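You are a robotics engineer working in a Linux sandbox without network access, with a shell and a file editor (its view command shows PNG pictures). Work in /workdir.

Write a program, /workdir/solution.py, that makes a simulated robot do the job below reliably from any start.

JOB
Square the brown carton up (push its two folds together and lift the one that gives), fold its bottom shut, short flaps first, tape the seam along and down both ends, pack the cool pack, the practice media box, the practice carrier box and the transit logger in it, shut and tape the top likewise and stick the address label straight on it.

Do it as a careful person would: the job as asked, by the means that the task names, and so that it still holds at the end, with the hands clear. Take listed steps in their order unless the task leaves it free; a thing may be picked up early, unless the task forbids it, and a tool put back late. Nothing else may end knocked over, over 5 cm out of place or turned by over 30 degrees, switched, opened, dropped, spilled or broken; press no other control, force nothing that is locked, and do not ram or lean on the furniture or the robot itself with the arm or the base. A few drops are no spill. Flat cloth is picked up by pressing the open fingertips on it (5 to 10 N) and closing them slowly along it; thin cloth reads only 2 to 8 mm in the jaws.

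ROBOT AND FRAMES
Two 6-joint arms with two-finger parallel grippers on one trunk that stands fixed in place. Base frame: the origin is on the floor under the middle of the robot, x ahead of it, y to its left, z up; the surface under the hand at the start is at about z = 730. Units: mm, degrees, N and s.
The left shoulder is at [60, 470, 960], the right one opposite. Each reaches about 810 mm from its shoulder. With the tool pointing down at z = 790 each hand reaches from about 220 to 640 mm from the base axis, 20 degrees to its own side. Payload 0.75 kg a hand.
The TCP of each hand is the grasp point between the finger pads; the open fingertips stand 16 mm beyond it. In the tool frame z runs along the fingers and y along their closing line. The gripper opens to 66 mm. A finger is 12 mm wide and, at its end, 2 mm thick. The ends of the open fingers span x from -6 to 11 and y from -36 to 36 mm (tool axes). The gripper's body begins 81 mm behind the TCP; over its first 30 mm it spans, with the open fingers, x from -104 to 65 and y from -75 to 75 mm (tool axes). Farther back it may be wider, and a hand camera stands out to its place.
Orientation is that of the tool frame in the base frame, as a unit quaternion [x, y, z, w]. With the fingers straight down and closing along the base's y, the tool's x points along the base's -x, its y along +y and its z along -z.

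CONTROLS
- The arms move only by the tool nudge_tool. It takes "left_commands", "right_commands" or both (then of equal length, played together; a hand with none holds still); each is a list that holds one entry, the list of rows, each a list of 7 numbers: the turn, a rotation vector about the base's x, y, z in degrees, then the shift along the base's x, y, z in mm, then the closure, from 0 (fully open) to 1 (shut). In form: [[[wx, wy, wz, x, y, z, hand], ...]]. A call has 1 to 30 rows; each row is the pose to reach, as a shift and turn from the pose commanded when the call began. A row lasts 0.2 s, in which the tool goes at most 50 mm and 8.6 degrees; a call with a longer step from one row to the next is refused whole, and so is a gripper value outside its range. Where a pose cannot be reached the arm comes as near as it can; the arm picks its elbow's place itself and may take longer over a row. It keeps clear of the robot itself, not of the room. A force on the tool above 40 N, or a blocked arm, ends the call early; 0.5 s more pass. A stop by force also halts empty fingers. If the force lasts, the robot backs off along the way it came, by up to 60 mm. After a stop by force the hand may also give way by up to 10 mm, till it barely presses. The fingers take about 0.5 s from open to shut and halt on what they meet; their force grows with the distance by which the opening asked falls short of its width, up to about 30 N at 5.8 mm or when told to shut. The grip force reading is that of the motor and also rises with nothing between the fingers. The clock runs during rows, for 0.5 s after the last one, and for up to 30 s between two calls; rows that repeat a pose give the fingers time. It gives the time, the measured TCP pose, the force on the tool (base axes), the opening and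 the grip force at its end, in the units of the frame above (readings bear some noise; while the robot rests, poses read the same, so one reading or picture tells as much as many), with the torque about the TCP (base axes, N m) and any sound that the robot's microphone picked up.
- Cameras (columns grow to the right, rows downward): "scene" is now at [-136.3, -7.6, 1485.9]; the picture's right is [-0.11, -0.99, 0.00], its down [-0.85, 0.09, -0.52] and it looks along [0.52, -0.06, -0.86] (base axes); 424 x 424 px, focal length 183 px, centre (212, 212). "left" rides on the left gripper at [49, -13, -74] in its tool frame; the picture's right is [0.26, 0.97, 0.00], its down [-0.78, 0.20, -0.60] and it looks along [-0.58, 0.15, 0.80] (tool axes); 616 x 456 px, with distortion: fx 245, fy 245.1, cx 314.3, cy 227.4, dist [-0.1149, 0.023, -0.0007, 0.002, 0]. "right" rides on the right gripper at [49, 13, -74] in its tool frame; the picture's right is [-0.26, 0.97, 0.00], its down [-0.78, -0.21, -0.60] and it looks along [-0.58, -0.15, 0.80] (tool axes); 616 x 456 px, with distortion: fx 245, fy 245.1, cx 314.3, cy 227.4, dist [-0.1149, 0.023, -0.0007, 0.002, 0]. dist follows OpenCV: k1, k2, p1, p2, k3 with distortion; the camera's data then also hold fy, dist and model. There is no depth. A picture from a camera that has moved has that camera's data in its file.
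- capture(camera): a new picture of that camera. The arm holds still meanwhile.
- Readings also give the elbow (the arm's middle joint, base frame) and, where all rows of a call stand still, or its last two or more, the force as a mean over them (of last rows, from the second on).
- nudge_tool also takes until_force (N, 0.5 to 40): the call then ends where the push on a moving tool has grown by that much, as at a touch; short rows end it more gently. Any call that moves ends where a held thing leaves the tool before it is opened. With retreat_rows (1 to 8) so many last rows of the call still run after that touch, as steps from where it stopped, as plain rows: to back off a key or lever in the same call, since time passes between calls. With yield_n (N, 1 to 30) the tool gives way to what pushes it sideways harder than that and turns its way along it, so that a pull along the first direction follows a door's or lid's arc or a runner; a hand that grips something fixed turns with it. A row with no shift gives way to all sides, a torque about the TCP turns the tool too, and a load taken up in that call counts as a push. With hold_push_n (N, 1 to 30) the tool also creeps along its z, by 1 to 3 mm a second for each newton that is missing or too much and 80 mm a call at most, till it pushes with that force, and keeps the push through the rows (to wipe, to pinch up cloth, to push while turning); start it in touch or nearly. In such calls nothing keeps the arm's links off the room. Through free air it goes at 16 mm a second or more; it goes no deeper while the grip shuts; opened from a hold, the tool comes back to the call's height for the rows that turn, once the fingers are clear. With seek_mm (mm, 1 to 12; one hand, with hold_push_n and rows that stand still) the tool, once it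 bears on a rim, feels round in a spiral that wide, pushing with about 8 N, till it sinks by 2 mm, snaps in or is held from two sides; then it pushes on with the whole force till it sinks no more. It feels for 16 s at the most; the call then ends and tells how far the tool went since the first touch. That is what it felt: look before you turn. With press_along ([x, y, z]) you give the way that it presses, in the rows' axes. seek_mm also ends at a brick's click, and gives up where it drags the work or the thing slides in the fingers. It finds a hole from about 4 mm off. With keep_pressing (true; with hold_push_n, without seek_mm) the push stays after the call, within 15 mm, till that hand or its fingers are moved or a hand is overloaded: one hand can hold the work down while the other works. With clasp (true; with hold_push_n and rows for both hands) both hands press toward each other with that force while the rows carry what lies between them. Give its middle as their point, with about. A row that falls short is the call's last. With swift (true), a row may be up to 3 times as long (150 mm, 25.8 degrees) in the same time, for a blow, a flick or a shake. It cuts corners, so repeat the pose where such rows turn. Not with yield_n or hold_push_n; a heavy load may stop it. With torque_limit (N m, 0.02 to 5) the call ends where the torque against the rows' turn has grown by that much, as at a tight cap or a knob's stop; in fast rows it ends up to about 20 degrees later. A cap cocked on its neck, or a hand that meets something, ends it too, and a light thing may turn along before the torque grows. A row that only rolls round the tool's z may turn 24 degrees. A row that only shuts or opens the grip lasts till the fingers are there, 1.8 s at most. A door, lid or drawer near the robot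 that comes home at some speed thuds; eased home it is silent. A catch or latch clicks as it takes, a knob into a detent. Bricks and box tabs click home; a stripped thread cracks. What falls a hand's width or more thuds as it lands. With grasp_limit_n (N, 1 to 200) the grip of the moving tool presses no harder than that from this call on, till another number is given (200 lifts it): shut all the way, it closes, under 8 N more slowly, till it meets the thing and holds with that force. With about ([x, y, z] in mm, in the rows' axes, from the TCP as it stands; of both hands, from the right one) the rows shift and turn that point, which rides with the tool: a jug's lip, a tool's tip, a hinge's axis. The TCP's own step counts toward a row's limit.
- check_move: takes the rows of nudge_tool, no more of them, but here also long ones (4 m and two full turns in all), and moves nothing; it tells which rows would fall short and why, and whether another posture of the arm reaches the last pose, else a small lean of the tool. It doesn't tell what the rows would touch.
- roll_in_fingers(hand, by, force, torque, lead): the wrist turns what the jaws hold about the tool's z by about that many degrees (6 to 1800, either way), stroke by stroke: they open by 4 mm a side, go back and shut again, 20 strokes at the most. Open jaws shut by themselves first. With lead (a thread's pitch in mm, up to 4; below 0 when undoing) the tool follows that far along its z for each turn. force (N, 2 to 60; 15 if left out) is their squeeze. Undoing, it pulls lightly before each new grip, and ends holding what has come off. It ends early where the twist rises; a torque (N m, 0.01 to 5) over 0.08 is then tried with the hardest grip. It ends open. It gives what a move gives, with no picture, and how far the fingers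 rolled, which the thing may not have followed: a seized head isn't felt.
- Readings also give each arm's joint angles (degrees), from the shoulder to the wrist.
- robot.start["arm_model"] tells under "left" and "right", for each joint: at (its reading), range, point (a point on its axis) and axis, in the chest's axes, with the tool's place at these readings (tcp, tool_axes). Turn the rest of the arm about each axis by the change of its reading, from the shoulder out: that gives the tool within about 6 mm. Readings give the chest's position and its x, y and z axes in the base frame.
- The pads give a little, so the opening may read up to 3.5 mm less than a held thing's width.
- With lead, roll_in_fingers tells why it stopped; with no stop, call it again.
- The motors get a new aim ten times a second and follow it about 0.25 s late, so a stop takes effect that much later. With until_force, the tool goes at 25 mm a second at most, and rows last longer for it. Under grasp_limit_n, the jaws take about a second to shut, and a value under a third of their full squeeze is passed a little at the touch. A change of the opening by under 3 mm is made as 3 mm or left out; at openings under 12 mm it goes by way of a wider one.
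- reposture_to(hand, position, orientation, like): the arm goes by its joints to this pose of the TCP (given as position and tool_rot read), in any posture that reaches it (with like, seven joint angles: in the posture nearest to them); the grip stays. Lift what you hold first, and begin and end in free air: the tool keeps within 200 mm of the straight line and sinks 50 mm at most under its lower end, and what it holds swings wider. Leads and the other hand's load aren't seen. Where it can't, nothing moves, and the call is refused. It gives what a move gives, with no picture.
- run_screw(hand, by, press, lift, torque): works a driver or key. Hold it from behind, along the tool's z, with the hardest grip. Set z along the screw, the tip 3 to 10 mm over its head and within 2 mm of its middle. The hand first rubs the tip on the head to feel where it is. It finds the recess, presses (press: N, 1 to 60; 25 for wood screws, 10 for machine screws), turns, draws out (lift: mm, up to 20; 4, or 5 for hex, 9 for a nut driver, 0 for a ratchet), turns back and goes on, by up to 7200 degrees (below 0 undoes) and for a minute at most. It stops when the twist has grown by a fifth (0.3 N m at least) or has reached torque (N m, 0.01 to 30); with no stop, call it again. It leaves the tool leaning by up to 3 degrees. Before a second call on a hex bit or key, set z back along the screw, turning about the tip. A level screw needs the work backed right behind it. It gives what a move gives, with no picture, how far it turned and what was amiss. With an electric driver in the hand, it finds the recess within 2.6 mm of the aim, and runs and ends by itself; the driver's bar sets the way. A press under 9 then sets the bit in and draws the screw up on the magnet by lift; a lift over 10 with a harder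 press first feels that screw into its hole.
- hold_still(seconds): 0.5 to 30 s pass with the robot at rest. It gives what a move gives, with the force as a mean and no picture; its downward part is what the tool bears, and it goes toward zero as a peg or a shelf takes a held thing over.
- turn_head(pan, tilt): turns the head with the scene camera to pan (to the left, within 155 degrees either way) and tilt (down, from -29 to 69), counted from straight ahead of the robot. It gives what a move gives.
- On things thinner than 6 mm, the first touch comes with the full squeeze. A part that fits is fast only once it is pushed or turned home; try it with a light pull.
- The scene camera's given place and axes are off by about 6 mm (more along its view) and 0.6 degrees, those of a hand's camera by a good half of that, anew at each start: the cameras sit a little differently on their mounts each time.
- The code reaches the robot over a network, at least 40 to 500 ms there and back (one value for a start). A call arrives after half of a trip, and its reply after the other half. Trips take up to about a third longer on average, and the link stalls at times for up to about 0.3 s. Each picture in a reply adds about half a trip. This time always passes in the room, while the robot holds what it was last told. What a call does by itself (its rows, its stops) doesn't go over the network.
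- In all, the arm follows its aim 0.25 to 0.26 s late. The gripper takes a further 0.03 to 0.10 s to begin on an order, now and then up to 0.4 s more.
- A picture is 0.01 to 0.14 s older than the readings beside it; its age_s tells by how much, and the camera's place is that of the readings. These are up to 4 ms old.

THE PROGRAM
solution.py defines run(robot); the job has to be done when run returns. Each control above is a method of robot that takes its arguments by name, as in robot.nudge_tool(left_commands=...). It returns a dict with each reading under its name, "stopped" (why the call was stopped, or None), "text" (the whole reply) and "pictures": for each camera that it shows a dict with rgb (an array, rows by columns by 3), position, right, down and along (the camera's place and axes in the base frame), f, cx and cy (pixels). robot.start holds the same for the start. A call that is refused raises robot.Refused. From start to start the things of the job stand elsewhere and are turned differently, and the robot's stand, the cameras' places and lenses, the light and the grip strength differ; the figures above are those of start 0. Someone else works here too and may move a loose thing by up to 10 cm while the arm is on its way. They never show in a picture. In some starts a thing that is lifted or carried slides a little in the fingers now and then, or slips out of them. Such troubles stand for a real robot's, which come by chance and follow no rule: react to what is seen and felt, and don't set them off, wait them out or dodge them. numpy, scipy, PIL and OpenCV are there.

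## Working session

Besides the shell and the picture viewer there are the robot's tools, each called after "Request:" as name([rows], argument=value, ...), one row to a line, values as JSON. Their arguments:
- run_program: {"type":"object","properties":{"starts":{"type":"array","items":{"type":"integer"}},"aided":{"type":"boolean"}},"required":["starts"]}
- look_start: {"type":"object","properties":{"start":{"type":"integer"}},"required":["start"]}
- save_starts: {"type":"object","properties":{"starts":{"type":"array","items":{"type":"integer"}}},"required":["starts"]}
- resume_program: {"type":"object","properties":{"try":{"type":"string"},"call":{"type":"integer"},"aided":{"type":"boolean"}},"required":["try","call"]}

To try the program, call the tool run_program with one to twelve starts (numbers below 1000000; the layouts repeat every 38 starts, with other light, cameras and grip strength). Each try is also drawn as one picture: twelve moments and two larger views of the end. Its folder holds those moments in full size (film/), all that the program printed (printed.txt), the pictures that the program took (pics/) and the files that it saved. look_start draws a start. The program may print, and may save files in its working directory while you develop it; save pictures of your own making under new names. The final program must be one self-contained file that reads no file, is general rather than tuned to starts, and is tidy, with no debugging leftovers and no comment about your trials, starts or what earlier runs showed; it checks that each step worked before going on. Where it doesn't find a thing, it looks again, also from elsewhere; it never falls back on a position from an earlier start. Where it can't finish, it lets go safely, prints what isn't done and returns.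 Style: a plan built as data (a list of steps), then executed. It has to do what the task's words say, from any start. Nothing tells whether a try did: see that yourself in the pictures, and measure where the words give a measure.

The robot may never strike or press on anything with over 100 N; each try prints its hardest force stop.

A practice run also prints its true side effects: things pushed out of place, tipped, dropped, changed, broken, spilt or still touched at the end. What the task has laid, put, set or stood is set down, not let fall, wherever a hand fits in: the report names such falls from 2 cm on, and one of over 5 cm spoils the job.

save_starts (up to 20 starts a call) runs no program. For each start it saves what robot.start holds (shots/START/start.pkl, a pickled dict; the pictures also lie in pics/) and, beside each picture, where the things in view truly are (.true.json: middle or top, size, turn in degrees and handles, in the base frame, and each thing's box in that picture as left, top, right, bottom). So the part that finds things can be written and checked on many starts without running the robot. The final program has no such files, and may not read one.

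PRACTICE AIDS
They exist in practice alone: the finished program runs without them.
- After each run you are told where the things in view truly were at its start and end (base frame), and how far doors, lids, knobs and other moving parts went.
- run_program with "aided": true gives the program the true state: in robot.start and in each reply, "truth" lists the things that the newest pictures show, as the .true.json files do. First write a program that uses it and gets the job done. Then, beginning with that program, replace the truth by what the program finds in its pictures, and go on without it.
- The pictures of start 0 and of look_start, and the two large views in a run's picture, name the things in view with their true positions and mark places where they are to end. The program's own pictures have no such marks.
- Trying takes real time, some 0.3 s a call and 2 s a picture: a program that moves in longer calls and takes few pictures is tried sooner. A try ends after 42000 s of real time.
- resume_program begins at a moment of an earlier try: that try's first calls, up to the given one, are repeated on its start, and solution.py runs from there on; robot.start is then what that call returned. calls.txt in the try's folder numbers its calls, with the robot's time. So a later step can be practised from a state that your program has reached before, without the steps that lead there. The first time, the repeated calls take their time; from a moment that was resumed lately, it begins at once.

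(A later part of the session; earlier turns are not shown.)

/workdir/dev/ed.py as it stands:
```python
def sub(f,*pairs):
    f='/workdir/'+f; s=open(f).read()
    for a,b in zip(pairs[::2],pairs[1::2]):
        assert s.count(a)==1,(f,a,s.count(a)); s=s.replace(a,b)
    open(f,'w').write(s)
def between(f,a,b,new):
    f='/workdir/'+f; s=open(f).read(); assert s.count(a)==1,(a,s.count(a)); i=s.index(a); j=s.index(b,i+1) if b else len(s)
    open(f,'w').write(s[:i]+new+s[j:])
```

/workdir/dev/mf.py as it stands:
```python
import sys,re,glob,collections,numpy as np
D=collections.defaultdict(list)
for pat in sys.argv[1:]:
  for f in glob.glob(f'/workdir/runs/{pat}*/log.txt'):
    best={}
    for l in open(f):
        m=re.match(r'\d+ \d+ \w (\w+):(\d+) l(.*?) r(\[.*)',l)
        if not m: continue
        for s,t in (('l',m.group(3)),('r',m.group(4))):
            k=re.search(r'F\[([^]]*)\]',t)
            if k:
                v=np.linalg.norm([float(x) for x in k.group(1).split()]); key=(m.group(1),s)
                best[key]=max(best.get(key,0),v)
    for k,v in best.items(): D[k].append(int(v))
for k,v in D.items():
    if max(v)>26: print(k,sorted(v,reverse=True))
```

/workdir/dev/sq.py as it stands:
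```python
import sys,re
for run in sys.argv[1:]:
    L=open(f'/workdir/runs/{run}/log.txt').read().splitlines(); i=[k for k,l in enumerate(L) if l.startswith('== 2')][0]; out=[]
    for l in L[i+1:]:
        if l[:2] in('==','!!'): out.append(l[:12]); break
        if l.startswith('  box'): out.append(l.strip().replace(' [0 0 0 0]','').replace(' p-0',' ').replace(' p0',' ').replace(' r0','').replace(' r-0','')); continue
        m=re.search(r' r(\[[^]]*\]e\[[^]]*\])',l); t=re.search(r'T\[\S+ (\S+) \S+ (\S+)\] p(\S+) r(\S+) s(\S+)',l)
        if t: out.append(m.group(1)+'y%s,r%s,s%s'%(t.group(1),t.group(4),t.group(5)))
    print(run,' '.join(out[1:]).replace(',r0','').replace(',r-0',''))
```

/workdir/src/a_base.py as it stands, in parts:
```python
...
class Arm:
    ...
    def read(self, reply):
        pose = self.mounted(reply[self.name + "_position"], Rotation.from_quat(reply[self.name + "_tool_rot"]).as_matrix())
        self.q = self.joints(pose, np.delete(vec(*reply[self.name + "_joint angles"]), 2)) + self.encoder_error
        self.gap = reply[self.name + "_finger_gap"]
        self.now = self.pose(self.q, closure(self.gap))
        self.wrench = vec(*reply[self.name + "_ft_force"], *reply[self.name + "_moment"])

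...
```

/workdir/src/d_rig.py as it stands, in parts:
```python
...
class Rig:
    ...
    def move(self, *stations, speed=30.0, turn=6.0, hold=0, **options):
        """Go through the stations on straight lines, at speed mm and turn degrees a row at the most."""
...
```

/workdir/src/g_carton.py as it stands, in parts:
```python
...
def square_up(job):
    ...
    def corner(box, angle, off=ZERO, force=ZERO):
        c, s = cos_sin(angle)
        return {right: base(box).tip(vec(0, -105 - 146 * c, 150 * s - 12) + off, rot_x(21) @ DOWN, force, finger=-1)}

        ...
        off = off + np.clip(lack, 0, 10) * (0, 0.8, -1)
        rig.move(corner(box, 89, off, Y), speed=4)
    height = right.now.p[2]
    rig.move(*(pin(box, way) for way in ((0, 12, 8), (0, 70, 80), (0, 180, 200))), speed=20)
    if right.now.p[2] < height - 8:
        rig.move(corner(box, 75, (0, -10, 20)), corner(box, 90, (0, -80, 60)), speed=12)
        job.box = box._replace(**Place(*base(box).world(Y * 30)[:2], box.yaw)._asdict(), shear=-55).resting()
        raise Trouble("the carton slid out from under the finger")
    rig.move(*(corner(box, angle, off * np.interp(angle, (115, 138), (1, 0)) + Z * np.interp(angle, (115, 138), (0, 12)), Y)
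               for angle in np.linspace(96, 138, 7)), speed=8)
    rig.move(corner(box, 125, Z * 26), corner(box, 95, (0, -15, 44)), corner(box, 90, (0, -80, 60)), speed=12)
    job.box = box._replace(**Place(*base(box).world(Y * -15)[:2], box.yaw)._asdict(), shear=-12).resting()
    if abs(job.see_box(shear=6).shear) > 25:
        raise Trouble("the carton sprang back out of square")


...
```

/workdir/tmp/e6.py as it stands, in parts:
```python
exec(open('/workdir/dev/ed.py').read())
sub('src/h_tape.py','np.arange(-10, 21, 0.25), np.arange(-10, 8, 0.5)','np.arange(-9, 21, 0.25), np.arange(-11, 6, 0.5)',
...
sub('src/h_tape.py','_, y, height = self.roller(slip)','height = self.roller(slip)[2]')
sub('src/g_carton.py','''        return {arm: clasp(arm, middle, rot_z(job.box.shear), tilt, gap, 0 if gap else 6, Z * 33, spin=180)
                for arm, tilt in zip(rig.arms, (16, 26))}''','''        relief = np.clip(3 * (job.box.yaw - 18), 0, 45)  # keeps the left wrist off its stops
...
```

Request:
run_program(starts=[4,9,13,14,16,17,7,18], aided=true)

```text
start 4: the program ran to its end; ended at 213 s after 163 calls; force stops 0; side effects: none; picture: runs/101_start4/film.png
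truly, at the start (base frame, mm): brown carton middle [361.0, -67.0, 732.0], turned -65.0 degrees; cool pack middle [531.0, 209.0, 742.0], turned 166.0 degrees; brown carton inside top [320.0, -85.0, 808.0], turned -65.0 degrees; practice media box middle [310.0, 238.0, 749.0], turned -97.0 degrees; practice carrier box middle [313.0, 119.0, 743.0], turned -5.0 degrees; transit logger middle [442.0, 319.0, 739.0], turned 2.0 degrees; address label middle [398.0, -625.0, 806.0], turned -56.0 degrees; brown carton back wall middle [423.0, -203.0, 741.0], turned to 178.0 degrees (shut 90.0, open 0.0); brown carton back bottom flap middle [343.0, -240.0, 741.0], turned to 0.0 degrees (shut 90.0, open 0.0); brown carton back top flap middle [504.0, -166.0, 741.0], turned to 0.0 degrees (shut 90.0, open 0.0); brown carton front bottom flap middle [280.0, -104.0, 732.0], turned to 0.0 degrees (shut 90.0, open 0.0); brown carton left wall middle [346.0, -35.0, 738.0], turned to 2.0 degrees (shut 90.0, open 0.0); brown carton left top flap middle [423.0, 1.0, 738.0], turned to 0.0 degrees (shut 90.0, open 0.0); brown carton left bottom flap middle [269.0, -70.0, 738.0], turned to 0.0 degrees (shut 90.0, open 0.0); brown carton front top flap middle [442.0, -30.0, 732.0], turned to 0.0 degrees (shut 90.0, open 0.0); blue tape gun middle [455.0, -434.0, 759.0], turned 0.0 degrees
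truly, at the end (base frame, mm): brown carton middle [385.0, 42.0, 732.0], turned -87.0 degrees; cool pack middle [434.0, 252.0, 742.0], turned -178.0 degrees; practice media box middle [554.0, 315.0, 749.0], turned 91.0 degrees; practice carrier box middle [316.0, 295.0, 743.0], turned 1.0 degrees; transit logger middle [442.0, 319.0, 739.0], turned 2.0 degrees; address label middle [398.0, -625.0, 806.0], turned -56.0 degrees; brown carton right wall middle [392.0, -92.0, 805.0], turned to 72.8 degrees (shut 90.0, open 0.0); brown carton right bottom flap middle [307.0, -96.0, 805.0], turned to -0.0 degrees (shut 90.0, open 0.0); brown carton right top flap middle [476.0, -88.0, 805.0], turned to 0.0 degrees (shut 90.0, open 0.0); brown carton back wall middle [387.0, -2.0, 879.0], turned to 107.2 degrees (shut 90.0, open 0.0); brown carton left wall middle [380.0, 131.0, 806.0], turned to 72.8 degrees (shut 90.0, open 0.0); brown carton back bottom flap middle [298.0, -7.0, 879.0], turned to 0.0 degrees (shut 90.0, open 0.0); brown carton back top flap middle [476.0, 2.0, 879.0], turned to 0.0 degrees (shut 90.0, open 0.0); brown carton left top flap middle [465.0, 136.0, 806.0], turned to 0.0 degrees (shut 90.0, open 0.0); brown carton left bottom flap middle [296.0, 127.0, 806.0], turned to 0.0 degrees (shut 90.0, open 0.0); blue tape gun middle [455.0, -434.0, 759.0], turned 0.0 degrees
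truly, parts that move: brown carton back wall turns from 90 (shut) to 0 (open) degrees: 178 at the start, 53.1 to 178 on the way, 107.2 at the end; brown carton back bottom flap turns from 90 (shut) to 0 (open) degrees: 0 at the start, 0 to 0 on the way, 0 at the end; brown carton back top flap turns from 90 (shut) to 0 (open) degrees: 0 at the start, 0 to 0 on the way, 0 at the end; brown carton front bottom flap turns from 90 (shut) to 0 (open) degrees: 0 at the start, 0 to 0.6 on the way, 0.6 at the end; brown carton left wall turns from 90 (shut) to 0 (open) degrees: 2 at the start, 2 to 126.9 on the way, 72.8 at the end; brown carton left top flap turns from 90 (shut) to 0 (open) degrees: 0 at the start, 0 to 0 on the way, 0 at the end; brown carton left bottom flap turns from 90 (shut) to 0 (open) degrees: 0 at the start, 0 to 0 on the way, 0 at the end; brown carton front top flap turns from 90 (shut) to 0 (open) degrees: 0 at the start, 0 to 0.2 on the way, 0.2 at the end
open the flat carton: stopped in row 5 (left hand): the held thing left the tool

start 9: the program ran to its end; ended at 224 s after 145 calls; force stops 0; side effects: none; picture: runs/101_start9/film.png
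truly, at the start (base frame, mm): brown carton middle [435.0, -31.0, 732.0], turned -120.0 degrees; cool pack middle [320.0, 210.0, 742.0], turned -83.0 degrees; brown carton inside top [396.0, -8.0, 808.0], turned -120.0 degrees; practice media box middle [487.0, 405.0, 749.0], turned -81.0 degrees; practice carrier box middle [431.0, 213.0, 743.0], turned -57.0 degrees; transit logger middle [633.0, 275.0, 739.0], turned -65.0 degrees; address label middle [419.0, -577.0, 806.0], turned -114.0 degrees; brown carton back bottom flap middle [283.0, -116.0, 741.0], turned to 0.0 degrees (shut 90.0, open 0.0); brown carton back wall middle [360.0, -160.0, 741.0], turned to 178.0 degrees (shut 90.0, open 0.0); brown carton back top flap middle [437.0, -205.0, 741.0], turned to 0.0 degrees (shut 90.0, open 0.0); brown carton front bottom flap middle [358.0, 14.0, 732.0], turned to 0.0 degrees (shut 90.0, open 0.0); brown carton left bottom flap middle [379.0, 42.0, 738.0], turned to 0.0 degrees (shut 90.0, open 0.0); brown carton left wall middle [453.0, 0.0, 738.0], turned to 2.0 degrees (shut 90.0, open 0.0); brown carton front top flap middle [512.0, -75.0, 732.0], turned to 0.0 degrees (shut 90.0, open 0.0); brown carton left top flap middle [526.0, -43.0, 738.0], turned to 0.0 degrees (shut 90.0, open 0.0); blue tape gun middle [473.0, -366.0, 759.0], turned 24.0 degrees
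truly, at the end (base frame, mm): brown carton middle [393.0, 47.0, 732.0], turned -94.0 degrees; cool pack middle [487.0, 259.0, 742.0], turned -179.0 degrees; practice media box middle [487.0, 405.0, 749.0], turned -81.0 degrees; practice carrier box middle [346.0, 380.0, 743.0], turned 1.0 degrees; transit logger middle [633.0, 275.0, 739.0], turned -65.0 degrees; address label middle [419.0, -577.0, 806.0], turned -114.0 degrees; brown carton right wall middle [383.0, -75.0, 808.0], turned to 81.9 degrees (shut 90.0, open 0.0); brown carton back wall middle [391.0, 26.0, 884.0], turned to 98.1 degrees (shut 90.0, open 0.0); brown carton right bottom flap middle [298.0, -69.0, 808.0], turned to -0.0 degrees (shut 90.0, open 0.0); brown carton right top flap middle [468.0, -82.0, 808.0], turned to -0.0 degrees (shut 90.0, open 0.0); brown carton back bottom flap middle [302.0, 33.0, 884.0], turned to 0.0 degrees (shut 90.0, open 0.0); brown carton back top flap middle [479.0, 19.0, 884.0], turned to 0.0 degrees (shut 90.0, open 0.0); brown carton left wall middle [400.0, 148.0, 808.0], turned to 81.9 degrees (shut 90.0, open 0.0); brown carton left bottom flap middle [316.0, 154.0, 808.0], turned to 0.4 degrees (shut 90.0, open 0.0); brown carton left top flap middle [485.0, 141.0, 808.0], turned to 0.0 degrees (shut 90.0, open 0.0); brown carton front bottom flap middle [304.0, 54.0, 732.0], turned to 0.4 degrees (shut 90.0, open 0.0)
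truly, parts that move: brown carton back bottom flap turns from 90 (shut) to 0 (open) degrees: 0 at the start, 0 to 0 on the way, 0 at the end; brown carton back wall turns from 90 (shut) to 0 (open) degrees: 178 at the start, 45 to 178 on the way, 98.1 at the end; brown carton back top flap turns from 90 (shut) to 0 (open) degrees: 0 at the start, 0 to 0 on the way, 0 at the end; brown carton front bottom flap turns from 90 (shut) to 0 (open) degrees: 0 at the start, 0 to 0.4 on the way, 0.4 at the end; brown carton left bottom flap turns from 90 (shut) to 0 (open) degrees: 0 at the start, 0 to 0.4 on the way, 0.4 at the end; brown carton left wall turns from 90 (shut) to 0 (open) degrees: 2 at the start, 2 to 135 on the way, 81.9 at the end; brown carton front top flap turns from 90 (shut) to 0 (open) degrees: 0 at the start, 0 to 0.1 on the way, 0.1 at the end; brown carton left top flap turns from 90 (shut) to 0 (open) degrees: 0 at the start, 0 to 0 on the way, 0 at the end
open the flat carton: stopped in row 5 (left hand): the held thing left the tool

start 13: the program ran to its end; ended at 181 s after 124 calls; force stops 0; side effects: none; picture: runs/101_start13/film.png
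truly, at the start (base frame, mm): brown carton middle [370.0, 35.0, 732.0], turned -90.0 degrees; cool pack middle [318.0, 259.0, 742.0], turned 113.0 degrees; brown carton inside top [325.0, 35.0, 808.0], turned -90.0 degrees; practice media box middle [284.0, 453.0, 749.0], turned -33.0 degrees; practice carrier box middle [514.0, 202.0, 743.0], turned -33.0 degrees; transit logger middle [403.0, 440.0, 739.0], turned 143.0 degrees; address label middle [325.0, -485.0, 806.0], turned -90.0 degrees; brown carton left wall middle [370.0, 70.0, 738.0], turned to 2.0 degrees (shut 90.0, open 0.0); brown carton back wall middle [370.0, -115.0, 741.0], turned to 178.0 degrees (shut 90.0, open 0.0); brown carton front bottom flap middle [281.0, 35.0, 732.0], turned to 0.0 degrees (shut 90.0, open 0.0); brown carton left bottom flap middle [285.0, 70.0, 738.0], turned to 0.0 degrees (shut 90.0, open 0.0); brown carton back bottom flap middle [281.0, -115.0, 741.0], turned to 0.0 degrees (shut 90.0, open 0.0); brown carton front top flap middle [459.0, 35.0, 732.0], turned to 0.0 degrees (shut 90.0, open 0.0); brown carton left top flap middle [455.0, 70.0, 738.0], turned to 0.0 degrees (shut 90.0, open 0.0); brown carton back top flap middle [459.0, -115.0, 741.0], turned to 0.0 degrees (shut 90.0, open 0.0); blue tape gun middle [394.0, -341.0, 759.0], turned 10.0 degrees
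truly, at the end (base frame, mm): brown carton middle [396.0, 69.0, 732.0], turned -93.0 degrees; cool pack middle [551.0, 291.0, 742.0], turned -90.0 degrees; practice media box middle [284.0, 453.0, 749.0], turned -33.0 degrees; practice carrier box middle [533.0, 433.0, 743.0], turned 89.0 degrees; transit logger middle [403.0, 440.0, 739.0], turned 143.0 degrees; address label middle [325.0, -485.0, 806.0], turned -90.0 degrees; brown carton right wall middle [390.0, -55.0, 807.0], turned to 80.0 degrees (shut 90.0, open 0.0); brown carton back wall middle [395.0, 44.0, 883.0], turned to 100.0 degrees (shut 90.0, open 0.0); brown carton right bottom flap middle [305.0, -51.0, 807.0], turned to 0.1 degrees (shut 90.0, open 0.0); brown carton right top flap middle [475.0, -59.0, 807.0], turned to -0.0 degrees (shut 90.0, open 0.0); brown carton back bottom flap middle [306.0, 48.0, 883.0], turned to 0.0 degrees (shut 90.0, open 0.0); brown carton back top flap middle [484.0, 39.0, 883.0], turned to 0.0 degrees (shut 90.0, open 0.0); brown carton left wall middle [401.0, 168.0, 808.0], turned to 80.0 degrees (shut 90.0, open 0.0); brown carton left bottom flap middle [316.0, 172.0, 808.0], turned to 0.0 degrees (shut 90.0, open 0.0); brown carton left top flap middle [486.0, 164.0, 808.0], turned to 0.0 degrees (shut 90.0, open 0.0); brown carton front bottom flap middle [308.0, 74.0, 732.0], turned to 0.7 degrees (shut 90.0, open 0.0)
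truly, parts that move: brown carton left wall turns from 90 (shut) to 0 (open) degrees: 2 at the start, 2 to 135 on the way, 80 at the end; brown carton back wall turns from 90 (shut) to 0 (open) degrees: 178 at the start, 45 to 178 on the way, 100 at the end; brown carton front bottom flap turns from 90 (shut) to 0 (open) degrees: 0 at the start, 0 to 0.7 on the way, 0.7 at the end; brown carton left bottom flap turns from 90 (shut) to 0 (open) degrees: 0 at the start, 0 to 0 on the way, 0 at the end; brown carton back bottom flap turns from 90 (shut) to 0 (open) degrees: 0 at the start, 0 to 0 on the way, 0 at the end; brown carton front top flap turns from 90 (shut) to 0 (open) degrees: 0 at the start, 0 to 0.1 on the way, 0.1 at the end; brown carton left top flap turns from 90 (shut) to 0 (open) degrees: 0 at the start, 0 to 0 on the way, 0 at the end; brown carton back top flap turns from 90 (shut) to 0 (open) degrees: 0 at the start, 0 to 0 on the way, 0 at the end

start 14: the program ran to its end; ended at 187 s after 129 calls; force stops 0; side effects: none; picture: runs/101_start14/film.png
truly, at the start (base frame, mm): brown carton middle [463.0, -82.0, 732.0], turned -86.0 degrees; cool pack middle [310.0, 312.0, 742.0], turned -128.0 degrees; brown carton inside top [418.0, -85.0, 808.0], turned -86.0 degrees; practice media box middle [458.0, 332.0, 749.0], turned -142.0 degrees; practice carrier box middle [512.0, 125.0, 743.0], turned -79.0 degrees; transit logger middle [331.0, 84.0, 739.0], turned 100.0 degrees; address label middle [426.0, -641.0, 806.0], turned -54.0 degrees; brown carton front bottom flap middle [374.0, -88.0, 732.0], turned to 0.0 degrees (shut 90.0, open 0.0); brown carton left bottom flap middle [376.0, -52.0, 738.0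], turned to 0.0 degrees (shut 90.0, open 0.0); brown carton back bottom flap middle [384.0, -237.0, 741.0], turned to 0.0 degrees (shut 90.0, open 0.0); brown carton left wall middle [461.0, -47.0, 738.0], turned to 2.0 degrees (shut 90.0, open 0.0); brown carton back wall middle [473.0, -231.0, 741.0], turned to 178.0 degrees (shut 90.0, open 0.0); brown carton left top flap middle [545.0, -41.0, 738.0], turned to 0.0 degrees (shut 90.0, open 0.0); brown carton front top flap middle [552.0, -76.0, 732.0], turned to 0.0 degrees (shut 90.0, open 0.0); brown carton back top flap middle [561.0, -226.0, 741.0], turned to 0.0 degrees (shut 90.0, open 0.0); blue tape gun middle [437.0, -417.0, 759.0], turned 10.0 degrees
truly, at the end (base frame, mm): brown carton middle [394.0, 43.0, 732.0], turned -91.0 degrees; cool pack middle [310.0, 312.0, 742.0], turned -128.0 degrees; practice media box middle [458.0, 332.0, 749.0], turned -142.0 degrees; practice carrier box middle [562.0, 252.0, 743.0], turned -45.0 degrees; transit logger middle [466.0, 235.0, 739.0], turned -179.0 degrees; address label middle [426.0, -641.0, 806.0], turned -54.0 degrees; brown carton right wall middle [392.0, -87.0, 806.0], turned to 76.3 degrees (shut 90.0, open 0.0); brown carton right bottom flap middle [307.0, -86.0, 806.0], turned to -0.0 degrees (shut 90.0, open 0.0); brown carton right top flap middle [477.0, -88.0, 806.0], turned to 0.0 degrees (shut 90.0, open 0.0); brown carton back wall middle [394.0, 7.0, 881.0], turned to 103.7 degrees (shut 90.0, open 0.0); brown carton left wall middle [396.0, 137.0, 807.0], turned to 76.3 degrees (shut 90.0, open 0.0); brown carton back bottom flap middle [305.0, 9.0, 881.0], turned to 0.5 degrees (shut 90.0, open 0.0); brown carton back top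 flap middle [483.0, 6.0, 881.0], turned to 0.0 degrees (shut 90.0, open 0.0); brown carton left top flap middle [481.0, 136.0, 807.0], turned to 0.0 degrees (shut 90.0, open 0.0); brown carton left bottom flap middle [311.0, 138.0, 807.0], turned to 0.3 degrees (shut 90.0, open 0.0); blue tape gun middle [437.0, -417.0, 759.0], turned 10.0 degrees
truly, parts that move: brown carton front bottom flap turns from 90 (shut) to 0 (open) degrees: 0 at the start, 0 to 0.5 on the way, 0.5 at the end; brown carton left bottom flap turns from 90 (shut) to 0 (open) degrees: 0 at the start, 0 to 0.4 on the way, 0.3 at the end; brown carton back bottom flap turns from 90 (shut) to 0 (open) degrees: 0 at the start, 0 to 0.5 on the way, 0.5 at the end; brown carton left wall turns from 90 (shut) to 0 (open) degrees: 2 at the start, 2 to 128.5 on the way, 76.3 at the end; brown carton back wall turns from 90 (shut) to 0 (open) degrees: 178 at the start, 51.5 to 178 on the way, 103.7 at the end; brown carton left top flap turns from 90 (shut) to 0 (open) degrees: 0 at the start, 0 to 0 on the way, 0 at the end; brown carton front top flap turns from 90 (shut) to 0 (open) degrees: 0 at the start, 0 to 0.3 on the way, 0.3 at the end; brown carton back top flap turns from 90 (shut) to 0 (open) degrees: 0 at the start, 0 to 0 on the way, 0 at the end

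start 16: the program ran to its end; ended at 149 s after 112 calls; force stops 0; side effects: none; picture: runs/101_start16/film.png
truly, at the start (base frame, mm): brown carton middle [370.0, -65.0, 732.0], turned -90.0 degrees; cool pack middle [404.0, 352.0, 742.0], turned 96.0 degrees; brown carton inside top [325.0, -65.0, 808.0], turned -90.0 degrees; practice media box middle [285.0, 332.0, 749.0], turned -175.0 degrees; practice carrier box middle [471.0, 323.0, 743.0], turned -92.0 degrees; transit logger middle [493.0, 140.0, 739.0], turned 63.0 degrees; address label middle [325.0, -585.0, 806.0], turned -90.0 degrees; brown carton back wall middle [370.0, -215.0, 741.0], turned to 178.0 degrees (shut 90.0, open 0.0); brown carton back top flap middle [459.0, -215.0, 741.0], turned to 0.0 degrees (shut 90.0, open 0.0); brown carton back bottom flap middle [281.0, -215.0, 741.0], turned to 0.0 degrees (shut 90.0, open 0.0); brown carton left wall middle [370.0, -30.0, 738.0], turned to 2.0 degrees (shut 90.0, open 0.0); brown carton front top flap middle [459.0, -65.0, 732.0], turned to 0.0 degrees (shut 90.0, open 0.0); brown carton front bottom flap middle [281.0, -65.0, 732.0], turned to 0.0 degrees (shut 90.0, open 0.0); brown carton left top flap middle [455.0, -30.0, 738.0], turned to 0.0 degrees (shut 90.0, open 0.0); brown carton left bottom flap middle [285.0, -30.0, 738.0], turned to 0.0 degrees (shut 90.0, open 0.0); blue tape gun middle [394.0, -441.0, 759.0], turned 10.0 degrees
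truly, at the end (base frame, mm): brown carton middle [402.0, 20.0, 732.0], turned -91.0 degrees; cool pack middle [404.0, 352.0, 742.0], turned 96.0 degrees; practice media box middle [285.0, 332.0, 749.0], turned -175.0 degrees; practice carrier box middle [471.0, 323.0, 743.0], turned -92.0 degrees; transit logger middle [572.0, 342.0, 739.0], turned 89.0 degrees; address label middle [325.0, -585.0, 806.0], turned -90.0 degrees; brown carton right wall middle [399.0, -110.0, 806.0], turned to 75.8 degrees (shut 90.0, open 0.0); brown carton right bottom flap middle [314.0, -107.0, 806.0], turned to -0.0 degrees (shut 90.0, open 0.0); brown carton right top flap middle [484.0, -112.0, 806.0], turned to -0.0 degrees (shut 90.0, open 0.0); brown carton back wall middle [401.0, -16.0, 881.0], turned to 104.2 degrees (shut 90.0, open 0.0); brown carton back bottom flap middle [312.0, -14.0, 881.0], turned to 0.0 degrees (shut 90.0, open 0.0); brown carton left wall middle [405.0, 114.0, 807.0], turned to 75.8 degrees (shut 90.0, open 0.0); brown carton back top flap middle [490.0, -18.0, 881.0], turned to 0.0 degrees (shut 90.0, open 0.0); brown carton left top flap middle [490.0, 112.0, 807.0], turned to 0.0 degrees (shut 90.0, open 0.0); brown carton left bottom flap middle [320.0, 116.0, 807.0], turned to 0.0 degrees (shut 90.0, open 0.0); blue tape gun middle [394.0, -441.0, 759.0], turned 10.0 degrees
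truly, parts that move: brown carton back wall turns from 90 (shut) to 0 (open) degrees: 178 at the start, 51.1 to 178 on the way, 104.2 at the end; brown carton back top flap turns from 90 (shut) to 0 (open) degrees: 0 at the start, 0 to 0 on the way, 0 at the end; brown carton back bottom flap turns from 90 (shut) to 0 (open) degrees: 0 at the start, 0 to 0 on the way, 0 at the end; brown carton left wall turns from 90 (shut) to 0 (open) degrees: 2 at the start, 2 to 128.9 on the way, 75.8 at the end; brown carton front top flap turns from 90 (shut) to 0 (open) degrees: 0 at the start, 0 to 0.1 on the way, 0.1 at the end; brown carton front bottom flap turns from 90 (shut) to 0 (open) degrees: 0 at the start, 0 to 0.4 on the way, 0.4 at the end; brown carton left top flap turns from 90 (shut) to 0 (open) degrees: 0 at the start, 0 to 0 on the way, 0 at the end; brown carton left bottom flap turns from 90 (shut) to 0 (open) degrees: 0 at the start, 0 to 0 on the way, 0 at the end

start 17: the program ran to its end; ended at 308 s after 191 calls; force stops 0; side effects: none; picture: runs/101_start17/film.png
truly, at the start (base frame, mm): brown carton middle [389.0, -73.0, 732.0], turned -81.0 degrees; cool pack middle [428.0, 172.0, 742.0], turned 39.0 degrees; brown carton inside top [345.0, -80.0, 808.0], turned -81.0 degrees; practice media box middle [403.0, 315.0, 749.0], turned 99.0 degrees; practice carrier box middle [548.0, 163.0, 743.0], turned 98.0 degrees; transit logger middle [291.0, 179.0, 739.0], turned -119.0 degrees; address label middle [357.0, -603.0, 806.0], turned -87.0 degrees; brown carton front bottom flap middle [301.0, -87.0, 732.0], turned to 0.0 degrees (shut 90.0, open 0.0); brown carton back bottom flap middle [324.0, -235.0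, 741.0], turned to 0.0 degrees (shut 90.0, open 0.0); brown carton left bottom flap middle [299.0, -52.0, 738.0], turned to 0.0 degrees (shut 90.0, open 0.0); brown carton back wall middle [412.0, -221.0, 741.0], turned to 178.0 degrees (shut 90.0, open 0.0); brown carton left wall middle [383.0, -38.0, 738.0], turned to 2.0 degrees (shut 90.0, open 0.0); brown carton left top flap middle [467.0, -25.0, 738.0], turned to 0.0 degrees (shut 90.0, open 0.0); brown carton front top flap middle [477.0, -59.0, 732.0], turned to 0.0 degrees (shut 90.0, open 0.0); brown carton back top flap middle [500.0, -207.0, 741.0], turned to 0.0 degrees (shut 90.0, open 0.0); blue tape gun middle [491.0, -424.0, 759.0], turned 5.0 degrees
truly, at the end (base frame, mm): brown carton middle [391.0, 40.0, 732.0], turned -91.0 degrees; cool pack middle [326.0, 294.0, 742.0], turned -89.0 degrees; practice media box middle [404.0, 322.0, 749.0], turned 98.0 degrees; practice carrier box middle [555.0, 301.0, 743.0], turned 84.0 degrees; transit logger middle [489.0, 338.0, 739.0], turned -89.0 degrees; address label middle [357.0, -603.0, 806.0], turned -87.0 degrees; brown carton right wall middle [388.0, -90.0, 806.0], turned to 75.9 degrees (shut 90.0, open 0.0); brown carton right bottom flap middle [303.0, -88.0, 806.0], turned to -0.0 degrees (shut 90.0, open 0.0); brown carton right top flap middle [473.0, -92.0, 806.0], turned to -0.0 degrees (shut 90.0, open 0.0); brown carton back wall middle [390.0, 4.0, 881.0], turned to 104.1 degrees (shut 90.0, open 0.0); brown carton left wall middle [393.0, 133.0, 807.0], turned to 75.9 degrees (shut 90.0, open 0.0); brown carton back bottom flap middle [301.0, 5.0, 881.0], turned to 0.1 degrees (shut 90.0, open 0.0); brown carton back top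 flap middle [479.0, 2.0, 881.0], turned to 0.1 degrees (shut 90.0, open 0.0); brown carton left top flap middle [478.0, 132.0, 807.0], turned to 0.0 degrees (shut 90.0, open 0.0); brown carton left bottom flap middle [308.0, 135.0, 807.0], turned to 0.1 degrees (shut 90.0, open 0.0); brown carton front bottom flap middle [302.0, 42.0, 732.0], turned to 0.3 degrees (shut 90.0, open 0.0)
truly, parts that move: brown carton front bottom flap turns from 90 (shut) to 0 (open) degrees: 0 at the start, 0 to 0.3 on the way, 0.3 at the end; brown carton back bottom flap turns from 90 (shut) to 0 (open) degrees: 0 at the start, 0 to 0.1 on the way, 0.1 at the end; brown carton left bottom flap turns from 90 (shut) to 0 (open) degrees: 0 at the start, 0 to 0.1 on the way, 0.1 at the end; brown carton back wall turns from 90 (shut) to 0 (open) degrees: 178 at the start, 52.3 to 178 on the way, 104.1 at the end; brown carton left wall turns from 90 (shut) to 0 (open) degrees: 2 at the start, 2 to 127.7 on the way, 75.9 at the end; brown carton left top flap turns from 90 (shut) to 0 (open) degrees: 0 at the start, 0 to 0 on the way, 0 at the end; brown carton front top flap turns from 90 (shut) to 0 (open) degrees: 0 at the start, 0 to 0.3 on the way, 0.3 at the end; brown carton back top flap turns from 90 (shut) to 0 (open) degrees: 0 at the start, 0 to 0.1 on the way, 0.1 at the end
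open the flat carton: the carton has stayed flat

start 7: the program ran to its end; ended at 266 s after 171 calls; force stops 0; side effects: none; picture: runs/101_start7/film.png
truly, at the start (base frame, mm): brown carton middle [372.0, -43.0, 732.0], turned -71.0 degrees; cool pack middle [378.0, 202.0, 742.0], turned -176.0 degrees; brown carton inside top [330.0, -57.0, 808.0], turned -71.0 degrees; practice media box middle [381.0, 320.0, 749.0], turned 180.0 degrees; practice carrier box middle [560.0, 77.0, 743.0], turned 175.0 degrees; transit logger middle [506.0, 422.0, 739.0], turned -51.0 degrees; address label middle [382.0, -541.0, 806.0], turned -91.0 degrees; brown carton back bottom flap middle [335.0, -213.0, 741.0], turned to 0.0 degrees (shut 90.0, open 0.0); brown carton front bottom flap middle [288.0, -71.0, 732.0], turned to 0.0 degrees (shut 90.0, open 0.0); brown carton back wall middle [420.0, -185.0, 741.0], turned to 178.0 degrees (shut 90.0, open 0.0); brown carton left bottom flap middle [280.0, -36.0, 738.0], turned to 0.0 degrees (shut 90.0, open 0.0); brown carton left wall middle [361.0, -9.0, 738.0], turned to 2.0 degrees (shut 90.0, open 0.0); brown carton back top flap middle [504.0, -156.0, 741.0], turned to 0.0 degrees (shut 90.0, open 0.0); brown carton front top flap middle [456.0, -14.0, 732.0], turned to 0.0 degrees (shut 90.0, open 0.0); brown carton left top flap middle [441.0, 18.0, 738.0], turned to 0.0 degrees (shut 90.0, open 0.0); blue tape gun middle [460.0, -375.0, 759.0], turned 2.0 degrees
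truly, at the end (base frame, mm): brown carton middle [400.0, 29.0, 732.0], turned -90.0 degrees; cool pack middle [306.0, 364.0, 742.0], turned 91.0 degrees; practice media box middle [392.0, 381.0, 749.0], turned 90.0 degrees; practice carrier box middle [571.0, 342.0, 743.0], turned -135.0 degrees; transit logger middle [506.0, 422.0, 739.0], turned -51.0 degrees; address label middle [382.0, -541.0, 806.0], turned -91.0 degrees; brown carton right wall middle [401.0, -95.0, 807.0], turned to 80.6 degrees (shut 90.0, open 0.0); brown carton back wall middle [400.0, 5.0, 883.0], turned to 99.4 degrees (shut 90.0, open 0.0); brown carton right bottom flap middle [316.0, -95.0, 807.0], turned to 0.2 degrees (shut 90.0, open 0.0); brown carton right top flap middle [485.0, -95.0, 807.0], turned to -0.0 degrees (shut 90.0, open 0.0); brown carton back bottom flap middle [312.0, 5.0, 883.0], turned to 0.0 degrees (shut 90.0, open 0.0); brown carton back top flap middle [489.0, 5.0, 883.0], turned to 0.0 degrees (shut 90.0, open 0.0); brown carton left wall middle [400.0, 129.0, 808.0], turned to 80.6 degrees (shut 90.0, open 0.0); brown carton left bottom flap middle [315.0, 129.0, 808.0], turned to 0.0 degrees (shut 90.0, open 0.0); brown carton left top flap middle [485.0, 129.0, 808.0], turned to 0.0 degrees (shut 90.0, open 0.0); brown carton front bottom flap middle [311.0, 29.0, 732.0], turned to 0.8 degrees (shut 90.0, open 0.0)
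truly, parts that move: brown carton back bottom flap turns from 90 (shut) to 0 (open) degrees: 0 at the start, 0 to 0 on the way, 0 at the end; brown carton front bottom flap turns from 90 (shut) to 0 (open) degrees: 0 at the start, 0 to 0.9 on the way, 0.8 at the end; brown carton back wall turns from 90 (shut) to 0 (open) degrees: 178 at the start, 45 to 178 on the way, 99.4 at the end; brown carton left bottom flap turns from 90 (shut) to 0 (open) degrees: 0 at the start, 0 to 0 on the way, 0 at the end; brown carton left wall turns from 90 (shut) to 0 (open) degrees: 2 at the start, 2 to 135 on the way, 80.6 at the end; brown carton back top flap turns from 90 (shut) to 0 (open) degrees: 0 at the start, 0 to 0 on the way, 0 at the end; brown carton front top flap turns from 90 (shut) to 0 (open) degrees: 0 at the start, 0 to 0.1 on the way, 0.1 at the end; brown carton left top flap turns from 90 (shut) to 0 (open) degrees: 0 at the start, 0 to 0 on the way, 0 at the end
open the flat carton: stopped in row 5 (left hand): the held thing left the tool

start 18: the program ran to its end; ended at 114 s after 87 calls; force stops 0; side effects: none; picture: runs/101_start18/film.png
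truly, at the start (base frame, mm): brown carton middle [442.0, 77.0, 732.0], turned -99.0 degrees; cool pack middle [413.0, 399.0, 742.0], turned -87.0 degrees; brown carton inside top [398.0, 84.0, 808.0], turned -99.0 degrees; practice media box middle [492.0, 517.0, 749.0], turned -47.0 degrees; practice carrier box middle [490.0, 285.0, 743.0], turned 168.0 degrees; transit logger middle [301.0, 316.0, 739.0], turned -87.0 degrees; address label middle [411.0, -482.0, 806.0], turned -98.0 degrees; brown carton back bottom flap middle [332.0, -57.0, 741.0], turned to 0.0 degrees (shut 90.0, open 0.0); brown carton back wall middle [419.0, -71.0, 741.0], turned to 178.0 degrees (shut 90.0, open 0.0); brown carton front bottom flap middle [355.0, 91.0, 732.0], turned to 0.0 degrees (shut 90.0, open 0.0); brown carton left bottom flap middle [364.0, 125.0, 738.0], turned to 0.0 degrees (shut 90.0, open 0.0); brown carton left wall middle [448.0, 112.0, 738.0], turned to 2.0 degrees (shut 90.0, open 0.0); brown carton back top flap middle [507.0, -84.0, 741.0], turned to 0.0 degrees (shut 90.0, open 0.0); brown carton front top flap middle [530.0, 64.0, 732.0], turned to 0.0 degrees (shut 90.0, open 0.0); brown carton left top flap middle [532.0, 99.0, 738.0], turned to 0.0 degrees (shut 90.0, open 0.0); blue tape gun middle [453.0, -319.0, 759.0], turned -6.0 degrees
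truly, at the end (base frame, mm): brown carton middle [396.0, 78.0, 732.0], turned -89.0 degrees; cool pack middle [413.0, 399.0, 742.0], turned -87.0 degrees; practice media box middle [492.0, 517.0, 749.0], turned -47.0 degrees; practice carrier box middle [490.0, 285.0, 743.0], turned 168.0 degrees; transit logger middle [301.0, 316.0, 739.0], turned -87.0 degrees; address label middle [411.0, -482.0, 806.0], turned -98.0 degrees; brown carton right wall middle [398.0, -47.0, 807.0], turned to 80.1 degrees (shut 90.0, open 0.0); brown carton back wall middle [397.0, 52.0, 883.0], turned to 99.9 degrees (shut 90.0, open 0.0); brown carton right bottom flap middle [313.0, -48.0, 807.0], turned to 0.3 degrees (shut 90.0, open 0.0); brown carton right top flap middle [483.0, -46.0, 807.0], turned to 0.0 degrees (shut 90.0, open 0.0); brown carton back bottom flap middle [308.0, 51.0, 883.0], turned to 0.0 degrees (shut 90.0, open 0.0); brown carton back top flap middle [485.0, 53.0, 883.0], turned to 0.0 degrees (shut 90.0, open 0.0); brown carton left wall middle [395.0, 177.0, 808.0], turned to 80.1 degrees (shut 90.0, open 0.0); brown carton left bottom flap middle [310.0, 176.0, 808.0], turned to 0.1 degrees (shut 90.0, open 0.0); brown carton left top flap middle [480.0, 177.0, 808.0], turned to 0.0 degrees (shut 90.0, open 0.0); brown carton front bottom flap middle [308.0, 77.0, 732.0], turned to 0.7 degrees (shut 90.0, open 0.0)
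truly, parts that move: brown carton back bottom flap turns from 90 (shut) to 0 (open) degrees: 0 at the start, 0 to 0 on the way, 0 at the end; brown carton back wall turns from 90 (shut) to 0 (open) degrees: 178 at the start, 45 to 178 on the way, 99.9 at the end; brown carton front bottom flap turns from 90 (shut) to 0 (open) degrees: 0 at the start, 0 to 0.7 on the way, 0.7 at the end; brown carton left bottom flap turns from 90 (shut) to 0 (open) degrees: 0 at the start, 0 to 0.4 on the way, 0.1 at the end; brown carton left wall turns from 90 (shut) to 0 (open) degrees: 2 at the start, 2 to 135 on the way, 80.1 at the end; brown carton back top flap turns from 90 (shut) to 0 (open) degrees: 0 at the start, 0 to 0 on the way, 0 at the end; brown carton front top flap turns from 90 (shut) to 0 (open) degrees: 0 at the start, 0 to 0.1 on the way, 0.1 at the end; brown carton left top flap turns from 90 (shut) to 0 (open) degrees: 0 at the start, 0 to 0 on the way, 0 at the end
```

```bash
cd /workdir && python3 dev/sq.py 101_start{4,9,14,16,18} | sed 's/box[^T]*T\[[^]]*\]  s-[0-9]*//g' | cut -c1-420; python3 dev/mf.py 101; grep -B4 -A2 "STOP" runs/101_start{4,9,7}/log.txt -h | cut -c1-170; grep -B12 "stayed flat" runs/101_start17/log.txt | cut -c1-170
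```

```text
101_start4 [402 -251 74]e[0 1 0]y-100,s-66  [402 -252 73]e[0 1 -1]y-100,s-66 [401 -114 156]e[6 -3 6]y-29,r-3,s-7 [400 -103 147]e[5 0 7]y-23,s2 [400 -94 145]e[5 6 15]y-18,s6 [400 -90 144]e[5 10 24]y-15,s7 [400 -89 143]e[5 11 23]y-14,s8 [393 2 117]e[0 2 4]y55,s37 [396 -187 211]e[-1 1 1]y10,s-17  == 3 stand i
101_start9 [388 -191 75]e[1 0 1]y-36,s-66  [388 -191 75]e[1 0 0]y-36,s-66 [398 -40 166]e[8 3 16]y44,s-2 [398 -26 166]e[8 9 26]y51,s4 [398 -25 166]e[8 9 26]y51,s4 [400 70 124]e[2 2 11]y96,s45 [384 -118 209]e[1 2 -2]y36,s-8  == 3 stand i
101_start14 [386 -248 74]e[0 -1 0]y-93,s-66  [386 -248 74]e[0 0 0]y-93,s-66 [392 -101 152]e[3 -1 2]y-18,r-1,s-2 [392 -89 147]e[3 3 7]y-11,s5 [392 -82 146]e[3 10 15]y-7,s8 [392 -80 145]e[3 12 24]y-6,s9 [392 -77 144]e[3 14 24]y-4,s10 [393 14 116]e[0 3 3]y66,s38 [385 -177 210]e[-1 0 0]y21,s-14  == 3 stand i
101_start16 [393 -257 74]e[1 0 0]y-103,s-66  [392 -257 73]e[0 0 -1]y-103,s-66 [402 -114 152]e[5 -4 2]y-29,r-2,s-4 [402 -103 147]e[6 0 7]y-21,s3 [403 -94 145]e[6 6 15]y-16,s7 [403 -91 144]e[6 9 24]y-15,s8 [403 -91 144]e[6 10 24]y-15,s9 [400 1 114]e[-1 1 2]y55,s39 [392 -188 210]e[-1 0 0]y7,s-14  == 3 stand i
101_start18 [385 -163 74]e[0 1 0]y-10,s-67  [385 -163 73]e[0 1 -1]y-10,s-67 [396 -17 167]e[8 1 17]y65,s-1 [395 -2 167]e[6 9 26]y72,s5 [395 -2 167]e[6 9 26]y73,s5 [391 94 125]e[2 1 12]y119,s45 [390 -95 211]e[1 1 0]y61,s-10  == 3 stand i
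('slide_flat', 'r') [31, 31, 28, 27, 21]
('square_up', 'r') [28, 26, 25, 25]
('buckle', 'l') [31, 28, 26, 26, 26, 24, 22]
('square_up', 'l') [29]
52 72 m pick:1046 l[324 112 11]e[2 0 1]g54 r[345 -482 246]e[0 0 0]  
  find practice carrier box [324 112 354] T[324 111 -6 13 0]
55 74 s pick:1046 l[323 112 9]e[0 0 -1]g54 r[345 -482 246]e[0 0 0]  
56 76 m pick:1048 l[323 112 7]e[0 1 -3]g39 r[345 -482 246]e[0 0 0]  
  STOP 57 stopped in row 5 (left hand): the held thing left the tool; the commanded pose is now the measured one
!! stopped in row 5 (left hand): the held thing left the tool
58 80 m let_go:1934 l[325 108 78]e[2 -3 2]g34 r[345 -483 246]e[0 0 -1]  
--
35 56 m pick:1046 l[436 214 11]e[-2 1 1]g54 r[364 -472 251]e[0 0 0]  
  find practice carrier box [437 213 303] T[436 213 -57 13 0]
39 60 s pick:1046 l[439 213 10]e[2 0 0]g54 r[364 -472 251]e[0 0 0]  
40 62 m pick:1048 l[437 214 10]e[0 2 0]g39 r[364 -472 251]e[0 0 0]  
  STOP 41 stopped in row 5 (left hand): the held thing left the tool; the commanded pose is now the measured one
!! stopped in row 5 (left hand): the held thing left the tool
42 66 m let_go:1934 l[440 216 79]e[0 2 0]g28 r[364 -473 250]e[0 -1 -2]  
--
77 117 m pick:1046 l[385 199 12]e[3 -2 4] r[352 -474 247]e[0 0 0]  
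  find cool pack [381 201 185] T[381 200 -176 12 0]
81 120 s pick:1046 l[382 200 7]e[0 0 -1] r[352 -474 247]e[0 0 0]  
82 122 m pick:1048 l[382 200 7]e[1 -1 -1]g54 r[352 -474 247]e[0 0 0]  
  STOP 83 stopped in row 5 (left hand): the held thing left the tool; the commanded pose is now the measured one
!! stopped in row 5 (left hand): the held thing left the tool
84 127 m let_go:1934 l[383 199 88]e[0 -1 2]g49 r[353 -473 247]e[0 1 0]  
  find flat carton [395 -42 1] T[398 -44 0 2 0]
108 170 s buckle:1197 l[2 122 22]e[0 0 0] r[4 -282 23]e[2 2 1]b[1 -6 1 4 -4 1]  
109 173 m buckle:1200 l[0 127 5]e[0 1 5]F[-6 8 26] r[2 -280 3]e[2 0 6]b[1 -6 1 4 -4 1]  
110 174 m buckle:1204 l[-1 127 5]e[-1 1 0] r[0 -279 8]e[0 1 2]b[1 -6 1 4 -4 1]  
111 177 m buckle:1210 l[-1 127 5]e[-1 0 0] r[4 -261 7]e[4 1 5]b[1 -6 1 4 -4 1]  
112 180 m buckle:1213 l[-1 126 5]e[-1 -1 0] r[-1 -239 32]e[-1 21 6]b[1 -6 1 4 -4 1]  
113 182 m buckle:1215 l[-20 106 6]e[-20 -20 1] r[-2 -221 36]e[-2 39 10]b[1 -6 1 4 -4 1]  
114 186 m buckle:1216 l[-17 109 5]e[-17 -17 0] r[-5 -218 83]e[-5 34 7]b[1 -6 1 4 -4 1]  
115 188 m open_up:1236 l[379 73 5]e[-14 -12 0] r[398 -264 100]e[1 7 4]b[1 -6 1 4 -4 1]  
116 192 m open_up:1237 l[380 73 5]e[-14 -12 0] r[399 -255 112]e[1 4 3]b[1 -6 1 4 -4 1]  
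117 194 m open_up:1238 l[392 101 42]e[-2 1 -3] r[398 -303 126]e[0 0 2]b[1 -6 1 4 -4 1]  
  box [394 -138 -2 7] s-85 [0 0 0 0] 0.95 T[400 -130 -3 6] p0 r-0 s-88 
!! the carton has stayed flat
```

```bash
cd /workdir && cat > tmp/e1.py <<'E'
exec(open('dev/ed.py').read())
sub('src/g_carton.py','''    rig.move(*(corner(box, angle, off * np.interp(angle, (115, 138), (1, 0)) + Z * np.interp(angle, (115, 138), (0, 12)), Y)
               for angle in np.linspace(96, 138, 7)), speed=8)
''','''    rig.move(*(corner(box, angle, off + Z * max(0.7 * (angle - 115), 0), Y) for angle in np.linspace(96, 137, 7)), speed=8)
''')
E
python3 tmp/e1.py; cat tmp/vb.py; for s in 14 15; do grep -A400 "^== 18" runs/100_start$s/log.txt | grep "  label\|  true\|1839\|!!" | cut -c1-170 | sed 's/p-9.*held/held/' | head -12; done; ls runs/100_start11/pics | tail -42 | head -14 | tr '\n' ' '
```

```text
import glob,pickle,sys
from PIL import Image
for f in sorted(glob.glob('/workdir/src/[a-z]_*.py')): exec(compile(open(f).read(),f,'exec'))
np.set_printoptions(precision=1,suppress=True,linewidth=200)
def I(v): return '['+' '.join('%d'%round(x) for x in np.ravel(v))+']'
def views(run):
    out={}; f=open(f'/workdir/runs/{run}/views.pkl','rb')
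    pics=sorted(glob.glob(f'/workdir/runs/{run}/pics/*.png'),key=lambda p:int(p.split('/')[-1].split('_')[0])); calls=[int(l.split()[0]) for l in open(f'/workdir/runs/{run}/calls.txt') if 'capture' in l]; files=dict(zip(calls[::-1],pics[::-1]))
    while True:
        try: n,name,white,p,R,K,dist,now,T,yaw,shift,box,who=pickle.load(f)
        except EOFError: return out
        v=View.__new__(View); v.camera=Camera(name); v.camera.white=white; v.p,v.R,v.K,v.dist,v.maps=p,R,K,dist,{}; v.T=T; v.box=box and Box(*box); v.who=who; v.now=now and Pose(*now); v.mine=lambda p,yaw=yaw,shift=shift:np.asarray(p,float)@rot_z(yaw).T+shift
        v.file=files.get(n); out[n]=v
def load(V,*ns):
    for n in ns: V[n].rgb=np.array(Image.open(V[n].file).convert('RGB'))
    return [V[n] for n in ns]
def draw(vs,faces,out='/workdir/tmp/m.png',scale=1):
    ims=[]
    for v in vs:
        im=v.rgb.copy()
        for F,col in zip(faces,[(255,0,0),(0,255,0),(0,0,255)]):
            for face in outline(F,8): cv2.polylines(im,[(v.project(face)*16).astype(np.int32)],True,col,1,cv2.LINE_AA,4)
        if v.camera.name!='scene': im=im[::-1,::-1]
        ims.append(np.pad(im,((0,456-len(im)),(0,0),(0,0))))
    Image.fromarray(cv2.resize(np.hstack(ims),None,fx=scale,fy=scale,interpolation=cv2.INTER_AREA)).save(out)
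995 1583 m stick_label:1839 l[-24 111 71]e[1 1 -1]g0 r[-44 -46 12]e[3 0 4]g0  T[410 -122 15 52] held[383 -134 109 107 7]
   true [-3 4 2] 4.3 6.0
!! the address label is not on the carton
1018 1623 m stick_label:1839 l[-23 109 72]e[2 -1 0]g0 r[-45 -45 12]e[2 1 4]g0  T[411 -122 15 52] held[382 -132 111 107 6]
   true [-3 5 2] 5.3 6.0
!! the address label is not on the carton
1040 1662 m stick_label:1839 l[-24 110 71]e[1 0 -1]g0 r[-45 -47 12]e[2 -1 4]g0  T[411 -122 15 52] held[383 -135 110 107 6]
   true [-5 5 2] 4.9 6.0
!! the address label is not on the carton
953 1321 m stick_label:1839 l[-26 110 70]e[-1 0 -2]g0 r[-47 -47 11]e[0 -1 3]g0  T[408 -125 17 52] held[380 -133 110 106 4]
   true [0 5 1] 3.3 4.0
!! the address label is not on the carton
976 1356 m stick_label:1839 l[-25 109 73]e[0 -1 1]g0 r[-46 -46 11]e[1 0 3]g0  T[408 -125 17 52] held[380 -133 109 106 3]
   true [1 5 1] 2.5 3.0
!! the address label is not on the carton
999 1390 m stick_label:1839 l[-25 110 72]e[0 0 0]g0 r[-45 -46 10]e[2 0 3]g0  T[408 -125 17 52] held[380 -131 109 106 3]
   true [1 4 1] 2.5 3.0
!! the address label is not on the carton
```

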